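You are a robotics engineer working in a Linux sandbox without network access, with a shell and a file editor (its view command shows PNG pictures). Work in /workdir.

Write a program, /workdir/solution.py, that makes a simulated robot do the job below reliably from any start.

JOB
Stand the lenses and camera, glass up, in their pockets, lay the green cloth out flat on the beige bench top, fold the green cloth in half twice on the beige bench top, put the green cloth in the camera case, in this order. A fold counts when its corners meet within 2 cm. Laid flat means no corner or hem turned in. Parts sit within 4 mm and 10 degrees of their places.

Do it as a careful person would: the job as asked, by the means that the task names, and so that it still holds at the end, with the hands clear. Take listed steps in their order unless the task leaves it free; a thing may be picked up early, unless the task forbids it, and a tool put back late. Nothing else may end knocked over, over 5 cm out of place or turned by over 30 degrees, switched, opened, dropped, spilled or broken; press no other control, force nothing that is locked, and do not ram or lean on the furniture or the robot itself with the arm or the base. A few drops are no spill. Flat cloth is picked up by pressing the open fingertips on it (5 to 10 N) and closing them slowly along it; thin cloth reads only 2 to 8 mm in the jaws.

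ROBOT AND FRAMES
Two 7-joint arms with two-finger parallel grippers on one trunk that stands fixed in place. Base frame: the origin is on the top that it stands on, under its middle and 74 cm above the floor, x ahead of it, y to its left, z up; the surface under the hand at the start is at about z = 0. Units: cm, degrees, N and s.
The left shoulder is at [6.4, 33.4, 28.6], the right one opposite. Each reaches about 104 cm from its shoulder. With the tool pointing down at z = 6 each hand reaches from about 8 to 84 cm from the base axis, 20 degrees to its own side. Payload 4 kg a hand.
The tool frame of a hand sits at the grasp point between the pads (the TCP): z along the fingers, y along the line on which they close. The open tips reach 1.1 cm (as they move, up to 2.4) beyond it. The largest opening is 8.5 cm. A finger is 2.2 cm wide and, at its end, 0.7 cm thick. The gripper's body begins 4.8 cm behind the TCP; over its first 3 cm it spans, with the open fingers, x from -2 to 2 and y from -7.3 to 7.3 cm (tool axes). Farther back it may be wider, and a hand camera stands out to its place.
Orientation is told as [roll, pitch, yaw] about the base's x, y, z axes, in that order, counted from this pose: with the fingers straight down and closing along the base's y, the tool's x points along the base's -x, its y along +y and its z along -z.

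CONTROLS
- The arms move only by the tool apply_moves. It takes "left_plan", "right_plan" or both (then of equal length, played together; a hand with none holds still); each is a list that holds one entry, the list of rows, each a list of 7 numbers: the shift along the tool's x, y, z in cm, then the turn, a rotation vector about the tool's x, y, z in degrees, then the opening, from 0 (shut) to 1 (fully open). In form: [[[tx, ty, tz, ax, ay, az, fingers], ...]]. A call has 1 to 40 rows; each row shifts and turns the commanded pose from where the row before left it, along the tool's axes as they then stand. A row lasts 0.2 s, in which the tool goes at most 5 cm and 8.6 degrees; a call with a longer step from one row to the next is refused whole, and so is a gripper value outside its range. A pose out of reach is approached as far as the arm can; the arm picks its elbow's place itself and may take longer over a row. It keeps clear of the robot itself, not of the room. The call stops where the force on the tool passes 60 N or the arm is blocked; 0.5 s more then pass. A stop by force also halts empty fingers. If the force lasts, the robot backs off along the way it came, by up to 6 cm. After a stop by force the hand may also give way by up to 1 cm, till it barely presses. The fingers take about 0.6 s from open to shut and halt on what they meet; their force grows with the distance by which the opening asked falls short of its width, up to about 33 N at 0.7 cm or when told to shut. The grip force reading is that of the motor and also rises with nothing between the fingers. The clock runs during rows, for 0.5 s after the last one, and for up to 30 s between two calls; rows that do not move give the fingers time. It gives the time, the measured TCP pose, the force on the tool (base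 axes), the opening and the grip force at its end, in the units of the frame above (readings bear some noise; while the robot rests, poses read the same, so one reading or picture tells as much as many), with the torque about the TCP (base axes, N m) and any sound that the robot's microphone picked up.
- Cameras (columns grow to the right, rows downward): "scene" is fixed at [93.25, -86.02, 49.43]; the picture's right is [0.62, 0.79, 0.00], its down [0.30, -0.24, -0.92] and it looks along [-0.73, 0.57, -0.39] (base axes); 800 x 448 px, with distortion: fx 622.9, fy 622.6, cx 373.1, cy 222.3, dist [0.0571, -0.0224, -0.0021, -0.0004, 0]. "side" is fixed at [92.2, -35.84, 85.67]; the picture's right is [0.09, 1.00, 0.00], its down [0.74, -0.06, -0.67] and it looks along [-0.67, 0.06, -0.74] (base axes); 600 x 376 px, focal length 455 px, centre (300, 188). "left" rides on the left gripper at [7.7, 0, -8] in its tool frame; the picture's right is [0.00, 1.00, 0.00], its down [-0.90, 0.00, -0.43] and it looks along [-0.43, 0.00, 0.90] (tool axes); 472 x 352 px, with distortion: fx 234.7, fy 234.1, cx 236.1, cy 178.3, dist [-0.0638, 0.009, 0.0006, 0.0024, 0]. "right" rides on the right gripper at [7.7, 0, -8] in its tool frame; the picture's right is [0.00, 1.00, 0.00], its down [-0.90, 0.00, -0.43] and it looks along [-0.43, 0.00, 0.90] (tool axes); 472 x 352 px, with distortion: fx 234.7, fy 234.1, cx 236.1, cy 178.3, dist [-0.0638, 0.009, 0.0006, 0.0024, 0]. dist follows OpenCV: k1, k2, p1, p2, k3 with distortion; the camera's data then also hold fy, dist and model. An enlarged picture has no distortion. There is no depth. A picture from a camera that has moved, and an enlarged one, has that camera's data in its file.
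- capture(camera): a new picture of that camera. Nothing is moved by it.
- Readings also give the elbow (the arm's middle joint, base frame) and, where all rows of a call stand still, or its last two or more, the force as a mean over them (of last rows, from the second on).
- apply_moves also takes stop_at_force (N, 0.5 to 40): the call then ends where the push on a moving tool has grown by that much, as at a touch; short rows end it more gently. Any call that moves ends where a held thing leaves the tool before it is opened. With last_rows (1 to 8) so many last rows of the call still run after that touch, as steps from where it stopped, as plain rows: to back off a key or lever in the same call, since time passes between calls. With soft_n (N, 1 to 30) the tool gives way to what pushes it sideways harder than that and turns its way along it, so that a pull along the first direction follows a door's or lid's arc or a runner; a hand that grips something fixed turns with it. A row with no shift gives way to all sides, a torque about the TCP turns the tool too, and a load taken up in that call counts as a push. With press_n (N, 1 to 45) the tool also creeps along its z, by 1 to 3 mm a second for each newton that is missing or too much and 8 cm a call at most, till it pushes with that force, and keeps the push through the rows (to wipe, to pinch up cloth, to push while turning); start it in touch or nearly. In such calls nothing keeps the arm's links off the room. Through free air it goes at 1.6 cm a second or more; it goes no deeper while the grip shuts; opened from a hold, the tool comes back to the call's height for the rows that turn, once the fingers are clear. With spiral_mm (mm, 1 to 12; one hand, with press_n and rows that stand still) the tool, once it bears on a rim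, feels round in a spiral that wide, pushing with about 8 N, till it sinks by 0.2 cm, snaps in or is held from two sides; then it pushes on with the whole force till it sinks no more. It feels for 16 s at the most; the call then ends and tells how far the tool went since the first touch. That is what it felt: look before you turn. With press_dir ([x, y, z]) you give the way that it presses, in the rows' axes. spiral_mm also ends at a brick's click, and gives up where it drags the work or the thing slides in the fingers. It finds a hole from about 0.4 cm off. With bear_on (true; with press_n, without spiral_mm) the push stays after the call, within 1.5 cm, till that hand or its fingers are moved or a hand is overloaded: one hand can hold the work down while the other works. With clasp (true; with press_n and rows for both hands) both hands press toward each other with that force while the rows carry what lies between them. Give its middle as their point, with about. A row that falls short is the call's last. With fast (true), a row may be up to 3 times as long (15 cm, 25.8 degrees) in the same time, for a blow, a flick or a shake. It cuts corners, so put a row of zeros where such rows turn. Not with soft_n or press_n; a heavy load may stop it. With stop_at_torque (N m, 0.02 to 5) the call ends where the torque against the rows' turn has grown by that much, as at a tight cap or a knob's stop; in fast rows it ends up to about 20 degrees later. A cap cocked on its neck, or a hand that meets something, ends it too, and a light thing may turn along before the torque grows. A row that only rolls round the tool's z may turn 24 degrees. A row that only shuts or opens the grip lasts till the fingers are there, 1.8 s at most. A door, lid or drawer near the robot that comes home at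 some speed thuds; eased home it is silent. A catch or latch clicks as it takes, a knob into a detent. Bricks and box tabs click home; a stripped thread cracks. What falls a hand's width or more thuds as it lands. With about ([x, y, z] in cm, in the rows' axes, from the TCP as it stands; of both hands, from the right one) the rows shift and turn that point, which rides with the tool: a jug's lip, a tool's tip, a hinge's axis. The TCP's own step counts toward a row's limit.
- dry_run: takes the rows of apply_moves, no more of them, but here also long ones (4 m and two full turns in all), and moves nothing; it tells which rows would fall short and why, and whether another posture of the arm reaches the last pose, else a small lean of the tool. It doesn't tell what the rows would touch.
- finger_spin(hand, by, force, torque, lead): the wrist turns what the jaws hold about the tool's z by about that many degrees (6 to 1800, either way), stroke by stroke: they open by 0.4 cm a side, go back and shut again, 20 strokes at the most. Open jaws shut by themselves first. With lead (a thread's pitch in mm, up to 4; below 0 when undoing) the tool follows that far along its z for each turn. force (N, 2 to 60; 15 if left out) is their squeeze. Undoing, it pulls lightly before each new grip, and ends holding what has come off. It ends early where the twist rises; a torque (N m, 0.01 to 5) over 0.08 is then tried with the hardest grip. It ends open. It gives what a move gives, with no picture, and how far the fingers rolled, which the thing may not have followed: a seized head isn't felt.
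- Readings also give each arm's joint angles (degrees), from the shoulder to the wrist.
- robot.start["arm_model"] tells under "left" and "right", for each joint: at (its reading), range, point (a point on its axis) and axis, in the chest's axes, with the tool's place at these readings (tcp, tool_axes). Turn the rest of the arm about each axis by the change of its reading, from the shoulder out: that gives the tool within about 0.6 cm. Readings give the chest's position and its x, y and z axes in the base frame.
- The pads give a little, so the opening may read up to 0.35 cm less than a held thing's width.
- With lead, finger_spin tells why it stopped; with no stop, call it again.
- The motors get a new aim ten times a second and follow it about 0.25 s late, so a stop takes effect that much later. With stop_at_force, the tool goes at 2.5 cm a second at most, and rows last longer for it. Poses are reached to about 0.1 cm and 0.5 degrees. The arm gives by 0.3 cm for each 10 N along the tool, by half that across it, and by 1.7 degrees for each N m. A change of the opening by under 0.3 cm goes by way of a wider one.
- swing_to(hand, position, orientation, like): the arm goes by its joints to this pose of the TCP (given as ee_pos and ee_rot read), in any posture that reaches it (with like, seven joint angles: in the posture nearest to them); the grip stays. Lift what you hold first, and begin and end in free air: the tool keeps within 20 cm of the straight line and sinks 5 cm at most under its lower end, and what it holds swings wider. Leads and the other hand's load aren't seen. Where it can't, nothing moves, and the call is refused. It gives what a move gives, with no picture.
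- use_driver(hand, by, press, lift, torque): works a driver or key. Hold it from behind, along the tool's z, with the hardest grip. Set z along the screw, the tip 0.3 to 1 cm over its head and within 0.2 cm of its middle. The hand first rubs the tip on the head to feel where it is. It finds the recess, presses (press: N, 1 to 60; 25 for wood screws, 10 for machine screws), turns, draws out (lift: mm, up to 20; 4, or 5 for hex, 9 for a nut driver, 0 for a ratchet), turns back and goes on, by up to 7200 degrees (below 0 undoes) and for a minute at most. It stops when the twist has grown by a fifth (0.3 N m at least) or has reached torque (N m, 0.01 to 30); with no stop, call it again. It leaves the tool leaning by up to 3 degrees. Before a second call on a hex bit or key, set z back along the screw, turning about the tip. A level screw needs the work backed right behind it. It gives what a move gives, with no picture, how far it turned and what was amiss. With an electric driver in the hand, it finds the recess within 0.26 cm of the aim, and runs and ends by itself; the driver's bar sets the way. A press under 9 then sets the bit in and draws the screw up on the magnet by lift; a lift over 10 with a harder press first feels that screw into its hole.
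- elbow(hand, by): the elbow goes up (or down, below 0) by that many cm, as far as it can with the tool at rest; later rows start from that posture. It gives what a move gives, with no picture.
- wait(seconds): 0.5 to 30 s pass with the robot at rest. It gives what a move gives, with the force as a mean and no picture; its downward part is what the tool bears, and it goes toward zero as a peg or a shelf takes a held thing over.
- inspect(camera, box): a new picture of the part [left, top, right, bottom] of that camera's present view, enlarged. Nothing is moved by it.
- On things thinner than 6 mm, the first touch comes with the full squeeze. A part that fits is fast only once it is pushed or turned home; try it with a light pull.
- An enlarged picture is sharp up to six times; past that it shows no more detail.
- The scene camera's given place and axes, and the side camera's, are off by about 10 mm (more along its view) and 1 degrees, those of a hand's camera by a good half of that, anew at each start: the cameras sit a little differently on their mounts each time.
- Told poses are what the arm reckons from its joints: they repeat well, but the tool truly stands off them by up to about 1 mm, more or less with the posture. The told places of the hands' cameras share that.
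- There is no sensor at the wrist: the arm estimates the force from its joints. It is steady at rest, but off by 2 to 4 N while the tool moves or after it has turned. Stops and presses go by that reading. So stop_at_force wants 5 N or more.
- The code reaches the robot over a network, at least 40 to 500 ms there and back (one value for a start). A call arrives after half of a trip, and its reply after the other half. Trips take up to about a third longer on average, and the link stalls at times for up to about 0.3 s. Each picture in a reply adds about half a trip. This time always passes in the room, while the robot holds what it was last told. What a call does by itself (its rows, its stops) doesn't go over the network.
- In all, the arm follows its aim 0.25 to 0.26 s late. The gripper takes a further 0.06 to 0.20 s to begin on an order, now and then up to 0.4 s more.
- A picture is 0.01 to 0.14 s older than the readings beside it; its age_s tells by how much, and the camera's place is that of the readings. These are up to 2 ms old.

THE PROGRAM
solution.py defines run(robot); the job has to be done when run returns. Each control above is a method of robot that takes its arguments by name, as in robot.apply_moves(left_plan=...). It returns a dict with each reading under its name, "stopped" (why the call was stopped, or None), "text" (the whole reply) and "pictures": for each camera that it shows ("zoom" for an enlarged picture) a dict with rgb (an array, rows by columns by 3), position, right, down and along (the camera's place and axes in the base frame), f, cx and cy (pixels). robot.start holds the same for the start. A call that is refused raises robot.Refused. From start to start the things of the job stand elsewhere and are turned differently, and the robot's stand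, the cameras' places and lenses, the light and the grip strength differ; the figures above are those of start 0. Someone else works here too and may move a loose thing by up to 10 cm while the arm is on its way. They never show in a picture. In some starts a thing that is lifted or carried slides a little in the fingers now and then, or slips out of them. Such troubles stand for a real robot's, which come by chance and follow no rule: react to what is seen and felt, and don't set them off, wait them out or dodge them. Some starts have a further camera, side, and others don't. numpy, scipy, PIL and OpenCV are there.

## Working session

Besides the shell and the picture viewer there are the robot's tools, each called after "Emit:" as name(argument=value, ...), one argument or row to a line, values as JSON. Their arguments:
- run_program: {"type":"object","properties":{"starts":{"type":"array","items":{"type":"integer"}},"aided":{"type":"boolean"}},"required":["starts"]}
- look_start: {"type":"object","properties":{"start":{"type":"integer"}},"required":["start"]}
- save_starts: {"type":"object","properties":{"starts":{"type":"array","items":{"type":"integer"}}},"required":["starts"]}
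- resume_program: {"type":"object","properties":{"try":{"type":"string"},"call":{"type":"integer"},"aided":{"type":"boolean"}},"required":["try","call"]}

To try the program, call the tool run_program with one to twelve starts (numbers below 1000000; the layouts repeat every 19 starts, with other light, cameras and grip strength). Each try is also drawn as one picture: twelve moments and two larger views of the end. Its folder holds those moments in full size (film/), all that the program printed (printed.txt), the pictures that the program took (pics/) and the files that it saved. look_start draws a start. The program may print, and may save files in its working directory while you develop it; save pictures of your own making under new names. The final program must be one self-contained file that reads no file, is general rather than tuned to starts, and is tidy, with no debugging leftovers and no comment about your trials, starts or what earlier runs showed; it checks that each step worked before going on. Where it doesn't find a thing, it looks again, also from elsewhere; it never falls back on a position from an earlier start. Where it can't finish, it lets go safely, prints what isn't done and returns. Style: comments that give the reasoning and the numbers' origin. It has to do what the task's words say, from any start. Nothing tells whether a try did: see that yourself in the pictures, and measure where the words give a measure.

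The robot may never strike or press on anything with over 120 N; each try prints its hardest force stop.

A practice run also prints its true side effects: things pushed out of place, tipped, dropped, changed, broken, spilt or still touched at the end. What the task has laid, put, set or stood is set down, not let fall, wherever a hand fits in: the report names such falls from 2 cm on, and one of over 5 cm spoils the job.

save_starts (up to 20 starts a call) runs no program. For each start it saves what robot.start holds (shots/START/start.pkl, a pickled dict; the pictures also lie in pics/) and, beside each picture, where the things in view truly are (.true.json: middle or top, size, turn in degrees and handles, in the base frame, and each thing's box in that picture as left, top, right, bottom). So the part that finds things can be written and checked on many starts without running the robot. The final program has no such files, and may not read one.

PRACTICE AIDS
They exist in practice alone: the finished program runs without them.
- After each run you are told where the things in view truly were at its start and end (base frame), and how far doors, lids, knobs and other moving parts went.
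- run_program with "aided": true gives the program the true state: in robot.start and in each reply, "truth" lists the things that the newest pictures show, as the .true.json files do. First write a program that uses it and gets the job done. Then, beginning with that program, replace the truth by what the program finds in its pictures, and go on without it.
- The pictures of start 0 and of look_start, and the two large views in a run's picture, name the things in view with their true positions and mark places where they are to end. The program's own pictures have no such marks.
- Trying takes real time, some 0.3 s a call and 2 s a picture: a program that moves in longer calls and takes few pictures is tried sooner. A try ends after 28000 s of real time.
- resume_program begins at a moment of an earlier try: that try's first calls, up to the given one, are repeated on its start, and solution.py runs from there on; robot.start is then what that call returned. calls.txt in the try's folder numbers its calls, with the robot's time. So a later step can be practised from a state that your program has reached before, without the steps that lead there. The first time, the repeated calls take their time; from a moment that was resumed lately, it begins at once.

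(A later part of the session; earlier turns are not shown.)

```bash
cd /workdir && wc -l src/*.py && cat src/e_scene.py src/f_stow.py
```

```text
  397 src/a_rig.py
  198 src/b_case.py
  242 src/c_parts.py
   95 src/d_clothsee.py
  184 src/e_scene.py
  234 src/f_stow.py
 1350 total


# ---------------------------------------------------------------- what stands where

class Relief:
    """The heights of everything on the bench, on a raster."""

    LOW, HIGH, STEP, TALL = np.array([-15.0, -100.0]), np.array([95.0, 100.0]), 0.2, 80.0

    def __init__(self, case, parts):
        grid = plane_grid(self.LOW, self.HIGH, self.STEP, 0)
        self.heights = case.height(grid).astype(np.float32)
        for part in sorted(parts, key=lambda part: np.vstack(part.bodies())[:, 2].max()):
            corners = np.vstack(part.bodies())
            cv2.fillConvexPoly(self.heights, cv2.convexHull(self.cells(corners)[:, ::-1].copy()),
                               corners[:, 2].max())
        for column in (np.zeros(3), *map(shoulder, HANDS)):
            self.heights[length((grid - column)[..., :2]) < 8] = self.TALL
        self.heights[grid[..., 1] > case.origin[1] + 60] = self.TALL  # the wall on the left
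        self.widened = {}

    def cells(self, points):
        cells = np.round((points[..., :2] - self.LOW) / self.STEP).astype(np.int32)
        return np.clip(cells, 0, np.array(self.heights.shape, np.int32) - 1)

    def room(self, points, margin):
        """How far the lowest of these points is above whatever stands within margin of it."""
        if margin not in self.widened:
            size = 2 * round(margin / self.STEP) + 1
            self.widened[margin] = cv2.dilate(self.heights,
                                              cv2.getStructuringElement(cv2.MORPH_ELLIPSE, (size, size)))
        return (points[:, 2] - self.widened[margin][tuple(self.cells(points).T)]).min()


def posed(points, pose):
    return pose[0] + points @ pose[1].T


def raised(pose, by):
    return pose[0] + by * UP, pose[1]


def low_way(hand, start, end, points, relief, spare):
    """Poses from start to above end, just so high that these points, which ride with the tool,
    pass spare cm over and beside everything. The way bends round the arm's own column."""
    poses = between(hand, start, end, np.linspace(0, 1, 41))
    spokes = np.array([at_height(p - WRIST * axes[:, 2] - shoulder(hand), 0) for p, axes in poses])
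    lack = np.maximum(min(length(spokes[0]), length(spokes[-1]), 32) - length(spokes), 0)
    poses = [(p + push, axes) for (p, axes), push in zip(poses, lack[:, None] * unit(spokes))]
    lacking = [pose[0][2] + spare - room for pose in poses
               if (room := relief.room(posed(points, pose), spare)) < spare]
    level = min(max(lacking, default=0), 25)  # what is taller can't be passed over
    return [(at_height(p, max(p[2], level)), axes) for p, axes in poses[::8]]


class Scene:
    """What is known of the bench, and the ways across it."""

    def __init__(self, rig):
        self.rig = rig
        self.case = None
        self.parts = {}

    def relief(self, without=None):
        return Relief(self.case, [part for name, part in self.parts.items() if name != without])

    def travel(self, hand, pose, opening=FULL_OPENING):
        """Takes the empty hand to a pose, or as far above it as clears everything by 1.6 cm."""
        rig = self.rig
        if length(rig.pose(hand)[0] - pose[0]) + length(turn_between(rig.pose(hand)[1], pose[1])) < 1:
            return
        points = np.vstack([hand_skin(opening), hand_skin(round(rig.width(hand), 1))])
        relief = self.relief()
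        p, axes = rig.pose(hand)
        way = [(p, axes)]
        if axes[2, 0] > 0.5 and axes[:, 2] @ unit(at_height(p - shoulder(hand), 0)) > 0.6:
            # A wrist that is bent back comes forward the way it went.
            way += low_way(hand, way[0], easy_pose(hand, p, easy_yaw(hand, p)), points, relief, 1.6)
        way += low_way(hand, way[-1], pose, points, relief, 1.6)
        rig.glide({hand: way[1:2] + [(*step, opening) for step in way[2:]]}, rest=1)
        rig.raise_elbow(hand)

    def park(self, hand):
        """Takes a hand to its own side, out of the other's way and sight."""
        y = self.case.origin[1]
        p = np.array([33, max(y + 50, 40) if hand == "left" else min(y - 45, -35), 36.0])
        self.travel(hand, (p, tool_axes(easy_yaw(hand, p))))

    def look_at(self, hand, target, distance, slant=0.0, toward=0.0, twist=0.0, points=None):
        self.travel(hand, viewpoint(hand, target, distance, slant, toward, twist))
        return self.rig.look(hand, points)

    def get_bearings(self):
        """Unwinds the wrists, finds the case, and calibrates each hand's camera on its foam."""
        rig = self.rig
        rig.swing("right", np.array([40, -45, 40.0]), tool_axes(180))
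        rig.swing("left", np.array([43, 12, 40.0]), tool_axes(180))
        self.search_case("left")
        for hand in ("right", "left"):
            self.park(OTHER[hand])
            for _ in range(3):
                if self.calibrate(hand):
                    break
                self.search_case(hand)
            else:
                raise Trouble(f"the {hand} camera's pictures of the case don't agree")

    def search_case(self, hand):
        first = 12 if self.case is None else self.case.origin[1]
        for y in (first, first - 15, first + 15):
            self.rig.glide({hand: [easy_pose(hand, np.array([43, y, 37.6]), 180)]}, rest=1)
            case = find_case(self.rig.look(hand))
            if case:
                self.case = case
                return
        raise Trouble("the case isn't to be seen")

    def calibrate(self, hand):
        rig, strip = self.rig, self.case.strip()
        outward = bearing(strip.mean(axis=0) - shoulder(hand))
        views, pad_views = [], []
        for way in ((25, 22, outward + 90, -70), (34, 0, 0, 0), (25, 22, outward - 90, 70)):
            self.travel(hand, viewpoint(hand, strip.mean(axis=0), *way), 4.0)
            views.append(rig.look(hand, strip))
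            pad_views.append(rig.look(hand, posed(box_points([0, 0, 0.5], [1.2, 3.8, 2.0]), rig.pose(hand))))
        rig.mount[hand][:] = 0
        case, share = fit_case(views, [find_strip(view, self.case) for view in views],
                               [rig.mount[hand]], pad_views)
        print("calibrated", hand, case.pose, share, rig.mount[hand])
        if share < 0.6:
            rig.mount[hand][:] = 0
            return False
        self.case = case
        return True

    def follow_case(self, case):
        """Takes a new measure of the case; what sits in its pockets has gone along."""
        for name, part in self.parts.items():
            if self.seated(name):
                self.parts[name] = part.carried((self.case.origin, self.case.axes), (case.origin, case.axes))
        self.case = case

    def seated(self, name):
        """Whether the part was last seen in its pocket, inside the job's 4 mm and 10 degrees."""
        part = self.parts.get(name)
        if part is None:
            return False
        off = part.middle - at_height(self.case.pocket(name), Case.FLOOR_Z + part.height / 2)
        return length(off) < 0.35 and part.tilt < 8

    def check_pockets(self, hand):
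        """Measures the case anew from above, and the parts believed to be in it; forgets those
        that aren't there."""
        rig = self.rig
        for _ in range(3):
            view = self.look_at(hand, self.case.strip().mean(axis=0), 27, 15, 180, points=self.case.strip())
            case, share = max((fit_case([view], [guess]) for guess in (self.case, find_strip(view, self.case))),
                              key=lambda fit: fit[1])
            print("case", case.pose, share)
            if share > 0.5:
                break
            self.search_case(hand)
        else:
            raise Trouble("the pockets aren't to be seen")
        self.follow_case(case)
        for name in filter(self.seated, SHAPES):
            part = self.parts.pop(name)
            view = rig.look(hand, box_points(part.middle + UP, 3.0))
            part, share = fit_part(part, [view], [self.hiding(view, part)], on_support(case))
            print("pocket", name, part.middle - case.pocket(name), part.tilt, share)
            if share > 0.5:
                self.parts[name] = part

    def hiding(self, view, part):
        """A mask of where the fingers, nearer parts or a pocket's walls hide this part."""
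        distance = length(part.middle - view.eye)
        mask = view.fingers() | view.cover(
            body for other in self.parts.values() for body in other.bodies()
            if other.name != part.name and length(other.middle - view.eye) < distance)
        if within(self.case.to_own(part.middle), *Case.FOAM):
            points = part.to_base(1.15 * skin(part.name, 0.3)[0])
            if points[:, 2].min() < Case.FOAM_Z - 1:
                mask |= 1 - view.cover([points[points[:, 2] > Case.FOAM_Z + 0.3]])
        return mask


# ---------------------------------------------------------------- standing the parts in their pockets

Grip = collections.namedtuple("Grip", "pose width spin slant")
Shift = collections.namedtuple("Shift", "cost hand part grip opening goal goal_pose bent_back")


def follow(pose, old, new):
    """The tool pose that stands to the part new as pose stands to old."""
    if old.name == CAMERA:
        turned = new.axes @ old.axes.T
    else:  # a lens is the same all round
        turned = turn(np.cross(old.axis, new.axis), np.degrees(np.arccos(min(old.axis @ new.axis, 1))))
    return new.middle + turned @ (pose[0] - old.middle), turned @ pose[1]


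def grips(part):
    """The ways to hold a part across its axis: spun about it, and slanted from it."""
    if part.name == CAMERA:
        spins = np.arange(0, 360, 90)
    else:
        spins = bearing(part.axes[2]) + np.arange(0, 360, 15)  # the first closes level
    for spin in spins:
        width = 2 * (CAMERA_HALF_LENGTH if part.name == CAMERA and spin % 180 else part.radius)
        for slant in (0, 12, -12, 24, -24, 50, 56, 62, 90, -90, 145):
            own = turn(UP, spin) @ turn([0, 1, 0], slant) @ DOWN
            cos, sin = abs(own[2, 2]), abs(own[2, 0])
            # The axis crosses the pads at depth under the glass; the tips reach on beyond it.
            if abs(slant) < 30:  # the pads' corners stay 0.35 cm off the foam once it is seated
                beyond = 0.8
                depth = min(Case.FLOOR_Z + part.height - Case.FOAM_Z - 0.35, 2.6) - beyond * cos - 1.1 * sin
            else:  # and 0.3 cm off the bench while it lies
                beyond = np.clip((part.radius - 0.3 - 1.1 * cos) / sin, 0.3, 1.0)
                depth = part.height / 2 - 0.2
            p = (part.height / 2 - depth) * UP + (beyond - tip_reach(width)) * own[:, 2]
            yield Grip((part.to_base(p), part.axes @ own), width, spin, slant)


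def pose_cost(hand, pose, opening, relief, bent_back=False):
    """Small for an easy pose with room all round the hand, 100 or more for an impossible one."""
    load = strain(hand, *pose, bent_back)
    if load > 1.05:
        return 100.0
    points = posed(hand_skin(opening), pose)
    if relief.room(points, 0.2) < 0.15:
        return 100.0
    return (2 * load + 60 * max(load - 0.92, 0) + 4 * (relief.room(points, 0.6) < 0.15)
            + 1.5 * (relief.room(points, 1.2) < 0.15))


class Stowing:
    """Stands the lenses and the camera in their pockets."""

    def __init__(self, scene):
        self.scene, self.rig = scene, scene.rig

    def run(self):
        scene, hand = self.scene, "left"
        focus = None
        for _ in range(24):
            try:
                if all(map(scene.seated, SHAPES)):
                    scene.check_pockets(hand)
                    if all(map(scene.seated, SHAPES)):
                        return
                if len(scene.parts) < len(SHAPES):
                    self.search(focus)
                shifts = [self.plan(part) for name, part in scene.parts.items() if not scene.seated(name)]
                shifts = [shift for shift in shifts if shift]
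                if not shifts:
                    return
                # Far pockets first, so that nothing is carried over a filled one.
                shift = min(shifts, key=lambda shift: shift.cost + 3 * list(SHAPES).index(shift.part.name))
                hand = shift.hand
                self.carry_out(shift)
            except Trouble as trouble:
                print(f"Looking again: {trouble}")
                focus = at_height(self.rig.pose(hand)[0], 2)
                let_go(self.rig)
                scene.check_pockets(hand)
                scene.parts = {name: part for name, part in scene.parts.items() if scene.seated(name)}

    def search(self, focus):
        """Looks for the missing parts: round focus if given, beside the case, then farther off."""
        scene = self.scene
        spots = [scene.case.to_base([x, y, 2]) for x, y in ((4, 22), (2, 0), (0, 42), (2, -25), (-14, 15))]
        for spot in spots if focus is None else [focus, *spots]:
            hand = "left" if spot[1] > -20 else "right"
            scene.park(OTHER[hand])
            views = [scene.look_at(hand, spot, 33, 24, toward, twist)
                     for toward, twist in ((-80, 50), (180, 0), (80, -50))]
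            missing = [name for name in SHAPES if name not in scene.parts]
            scene.parts.update(find_parts(missing, views, scene.case, (max(spot[0] - 26, 8), spot[1] - 20),
                                          (58, spot[1] + 20), scene.parts.values()))
            print("found", {name: (part.middle, round(part.tilt)) for name, part in scene.parts.items()})
            if len(scene.parts) == len(SHAPES):
                return

    def plan(self, part):
        """The best way to take a part to its pocket; failing that, to put it on a free spot in a
        handier pose; or None."""
        case, relief = self.scene.case, self.scene.relief(without=part.name)
        picks = []
        for hand, grip in itertools.product(HANDS, grips(part)):
            cost, opening = min((pose_cost(hand, grip.pose, grip.width + spare, relief) + fine, grip.width + spare)
                                for spare, fine in ((2.2, 0), (1.2, 1)))
            if cost < 100:
                picks.append((cost + abs(grip.slant) / 8, hand, grip, opening))
        picks.sort(key=lambda pick: pick[0])

        def shift(pick, spot, yaw, pitch):
            cost, hand, grip, opening = pick
            axes = turn(UP, yaw) @ turn([0, 1, 0], pitch) @ DOWN
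            held = part.carried(grip.pose, (np.zeros(3), axes))
            goal = Part(part.name, spot - UP * (skin(part.name, 0.6)[0] @ held.axes[2]).min(), held.axes)
            pose = goal.middle - held.middle, axes
            cost += pose_cost(hand, pose, grip.width + 1.2, relief, pitch > 30) + length(spot - part.middle) / 15
            # One that has to lie is handiest with its glass away from the robot.
            cost += (goal.tilt > 45) * (30 - 10 * goal.axis[0])
            return Shift(cost, hand, part, grip, opening, goal, pose, bool(pitch > 30))

        pocket = at_height(case.pocket(part.name), Case.FLOOR_Z)
        shifts = [shift(pick, pocket, case.pose[2] + pick[2].spin + yaw, pick[2].slant)
                  for pick in picks if abs(pick[2].slant) < 30
                  for yaw in range(0, 360, 180 if part.name == CAMERA else 20)]
        if all(option.cost >= 100 for option in shifts):
            shifts = [shift(pick, spot, easy_yaw(pick[1], spot) + yaw, pitch)
                      for spot in self.free_spots(relief) for pick in picks[:10]
                      for pitch in pick[2].slant - np.array([-90, 0, 90]) if -30 < pitch < 65
                      for yaw in ((0,) if pitch > 30 else (-90, -45, 0, 45, 90))]
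        return min((option for option in shifts if option.cost < 100), key=lambda option: option.cost,
                   default=None)

    def free_spots(self, relief):
        """Level spots in and beside the case, with room for the hand round them."""
        case = self.scene.case
        for spot in case.to_base(plane_grid((-3, -21), (13, 34), 3.0, 0).reshape(-1, 3)):
            ground = case.height(spot + circle(2.9, 0, 12))
            spot[2] = ground.max()
            if np.ptp(ground) == 0 and relief.room(spot[None], 4.6) > -1.0 and spot[0] < 50:
                yield spot

    def carry_out(self, shift):
        scene, rig, hand = self.scene, self.rig, shift.hand
        print("shift", shift.part.name, hand, shift.cost, shift.grip.slant, shift.opening, shift.goal.middle)
        scene.park(OTHER[hand])
        held = self.pick_up(shift)
        del scene.parts[held.name]
        p, axes = before = rig.pose(hand)
        points = np.vstack([hand_skin(shift.grip.width), (np.vstack(held.bodies()) - p) @ axes])
        upright = shift.goal_pose[0], tool_axes(easy_yaw(hand, shift.goal.middle))
        # Carried low, it falls little and stays near if it slips.
        way = [before]
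        for pose in [upright] * shift.bent_back + [shift.goal_pose]:
            way += low_way(hand, way[-1], pose, points, scene.relief(), 1.2)
        rig.glide({hand: way[1:]}, speed=12, rest=1)
        rig.raise_elbow(hand)
        self.set_down(hand, held.carried(before, rig.pose(hand)), shift.goal)

    def pick_up(self, shift):
        """Takes a last look from just above the part and grips it. Gives its pose."""
        scene, rig, hand, part = self.scene, self.rig, shift.hand, shift.part
        scene.travel(hand, raised(shift.grip.pose, 3.0), shift.opening)
        view = rig.look(hand, box_points(part.middle, 3.2))
        hidden = [scene.hiding(view, part)]
        seen, share = max((fit_part(part.nudged(np.r_[off, 0, 0, 0]), [view], hidden, on_support(scene.case))
                           for off in (np.zeros(3), *circle(0.35, 0, 6))), key=lambda fit: fit[1])
        print("close", seen.middle, seen.middle - part.middle, seen.tilt, share)
        if share < 0.5:
            raise Trouble(f"the {part.name} isn't where it was")
        pose = follow(shift.grip.pose, part, seen)
        rig.glide({hand: [(at_height(pose[0], rig.pose(hand)[0][2] - 0.5), pose[1]), pose]},
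                  speed=2.5, stop_at_force=9)
        rig.move({hand: [(*pose, shift.grip.width - 1.2)]}, speed=4, rest=2)
        if not -0.6 < rig.width(hand) - shift.grip.width < 0.25:
            raise Trouble(f"the fingers didn't close on the {part.name}")
        return seen.carried(pose, rig.pose(hand))

    def measure_held(self, hand, held):
        """Where the part really is in the fingers. It can slide and swivel between the pads, mostly
        downward, but stays midway between them and square to them."""
        view = self.rig.look(hand, box_points(held.middle, 3.2))
        across = view.tool[1][:, 1]
        level = np.cross(across, UP)

        def pads(part):
            off = part.middle - held.middle
            return [3 * off @ across, 2 * off @ level, 0.5 * off[2], 6 * part.axis @ across]

        starts = [np.r_[side * level - down * UP, swivel * across] for down in (0, 0.4, 0.8, 1.3)
                  for side, swivel in ((0, 0), (0, -1.2), (0, 1.2), (0.4, 0), (-0.4, 0))]
        seen, share = max((fit_part(held.nudged(start), [view], [view.fingers()], pads) for start in starts),
                          key=lambda fit: fit[1])
        print("held", seen.middle, seen.middle - held.middle, seen.tilt, share)
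        if share < 0.45:
            raise Trouble(f"the {held.name} has turned in the fingers")
        return seen

    def set_down(self, hand, held, goal):
        scene, rig = self.scene, self.rig
        pocket = within(scene.case.to_own(goal.middle), *Case.FOAM)
        if pocket:  # measured from the same posture as the part, so that the arm's errors cancel
            case, share = fit_case([rig.look(hand, scene.case.strip())], [scene.case])
            print("case near", case.pose, share)
            if share < 0.3:
                raise Trouble("the case isn't where it was")
            goal = goal.carried((scene.case.origin, scene.case.axes), (case.origin, case.axes))
            scene.follow_case(case)
        pose = follow(rig.pose(hand), self.measure_held(hand, held), goal)
        mouth = (Case.FOAM_Z - Case.FLOOR_Z) * pocket + 0.5
        rig.glide({hand: [(at_height(pose[0], max(rig.pose(hand)[0][2], pose[0][2] + mouth)), pose[1]),
                          raised(pose, mouth)]}, speed=6, rest=1)
        rig.move({hand: [raised(pose, -0.1)]}, speed=2, stop_at_force=9)
        if pocket and rig.width(hand) > 1.8 and rig.pose(hand)[0][2] > pose[0][2] + 0.5:
            rig.move({hand: [rig.pose(hand)]}, press_n=12, spiral_mm=4, press_dir=(-pose[1][2]).tolist())
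        short = rig.pose(hand)[0][2] - pose[0][2]
        print("short", short)
        if short > 1.2:
            raise Trouble(f"the {goal.name} doesn't go down")
        rig.move({hand: [(*rig.pose(hand), rig.width(hand) + 1.3)]}, speed=4, rest=1)
        rig.glide({hand: [raised(rig.pose(hand), 4.5)]}, speed=8)
        scene.parts[goal.name] = goal


def let_go(rig):
    """Lowers whatever a hand holds till it rests, opens the hand and lifts it clear."""
    for hand in HANDS:
        p, axes = rig.pose(hand)
        if rig.width(hand) > rig.opening[hand] + 0.5:
            rig.move({hand: [(at_height(p, 2.0), axes)]}, speed=2.5, stop_at_force=7)
        if rig.opening[hand] < FULL_OPENING:
            rig.move({hand: [(*rig.pose(hand), min(rig.width(hand) + 1.5, FULL_OPENING))]}, speed=4, rest=1)
            rig.move({hand: [raised(rig.pose(hand), 8)]}, speed=10)
```

```bash
cd /workdir && cat dev/hook.py dev/exp5.py && wc -l runs/009_start*/log.txt
```

```text
# ---- dev instrumentation
import time as _t, pickle as _pk
np.set_printoptions(precision=2,suppress=True,linewidth=200)
_T0=_t.time(); _N=[0]; _TR={}; _V=[0]
def log(*a):
    with open('log.txt','a') as f: f.write(' '.join(str(x) for x in a)+'\n')
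print=log
_call=Rig.call
def _c(self,name,**k):
    try: r=_call(self,name,**k)
    except Trouble as e:
        log('   ! REFUSED',e); raise
    _N[0]+=1
    for t in r.get('truth',[]):
        if 'centre' in t: _TR[t['name']]=t
    if name not in('capture','inspect','dry_run'):
        hs=[h for h in HANDS if h+'_plan' in k or k.get('hand')==h]
        log('   #%d %.0fs/%.0f %s'%(_N[0],self.state['clock'],_t.time()-_T0,name[:5]),*['%s %s F%s w%.2f g%.0f el%s'%(h[0],np.round(self.pose(h)[0],2),np.round(self.force(h)),self.width(h),self.state[h+'_gripper_force'],np.round(self.state[h+'_elbow'])) for h in hs],(r['stopped'] or '')[:110],*[l for l in r['text'].split('\n') if not l.startswith(('left','right','clock','chest','stopped'))])
    return r
Rig.call=_c
_look=Rig.look
def _l(self,hand,points=None):
    v=_look(self,hand,points); _V[0]+=1; v.n=_V[0]
    pic=dict(next(iter(self.state['pictures'].values())))
    cv2.imwrite('v%03d.png'%v.n,pic.pop('rgb')[:,:,::-1])
    with open('views.pkl','ab') as f: _pk.dump(dict(n=v.n,pic=pic,hand=hand,pose={h:self.pose(h) for h in HANDS},width={h:self.width(h) for h in HANDS},mount=self.mount[hand].copy(),truth=dict(_TR),call=_N[0]),f)
    log('   view',v.n,hand,'#%d'%_N[0])
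    return v
Rig.look=_l
def snap(rig,cam='side'):
    if cam in rig.robot.start['pictures']: rig.call('capture',camera=cam)
def cl():
    t=_TR.get('green cloth')
    if t: log('CLOTH',t['own_corners'],t['top_z'],t['lies_open'],{k:v for k,v in t.items() if k not in('name','centre','corners','own_corners','top_z','lies_open')} or '')
    return t
_LAY={0: [27.1, -67.5], 1: [28.1, -77.1], 2: [24.6, -73.0], 3: [23.2, -37.6], 4: [26.1, -71.9], 5: [21.8, -78.6], 6: [28.1, -74.6], 7: [28.6, -42.7], 8: [22.5, -44.7], 9: [24.8, -38.3], 10: [24.9, -75.2], 11: [27.0, -72.6], 12: [28.9, -43.8], 13: [28.2, -78.8], 14: [22.5, -39.7], 15: [24.3, -77.2], 16: [18.4, -73.6], 17: [23.0, -74.4], 18: [18.5, -43.6]}
def layout():
    c=_TR['green cloth']['centre'][:2]
    return min(_LAY,key=lambda k:length(np.subtract(_LAY[k],c)))

def run(robot):
    import traceback
    try:
        rig=Rig(robot); scene=Scene(rig); scene.get_bearings(); Stowing(scene).run()
        log('DONE',{n:bool(scene.seated(n)) for n in SHAPES})
        scene.park('right'); scene.look_at('left',scene.case.to_base([0,10,0]),45)
        for n in (*SHAPES,'camera case'): log('TRUE',n,_TR[n]['centre'],_TR[n]['yaw'],_TR[n]['tilt'])
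    except Exception: log('EXC',traceback.format_exc())
   649 runs/009_start13/log.txt
   597 runs/009_start22/log.txt
   704 runs/009_start23/log.txt
   599 runs/009_start25/log.txt
   592 runs/009_start26/log.txt
   410 runs/009_start27/log.txt
   631 runs/009_start28/log.txt
   698 runs/009_start29/log.txt
   290 runs/009_start31/log.txt
   216 runs/009_start33/log.txt
   187 runs/009_start34/log.txt
   283 runs/009_start37/log.txt
  5856 total
```

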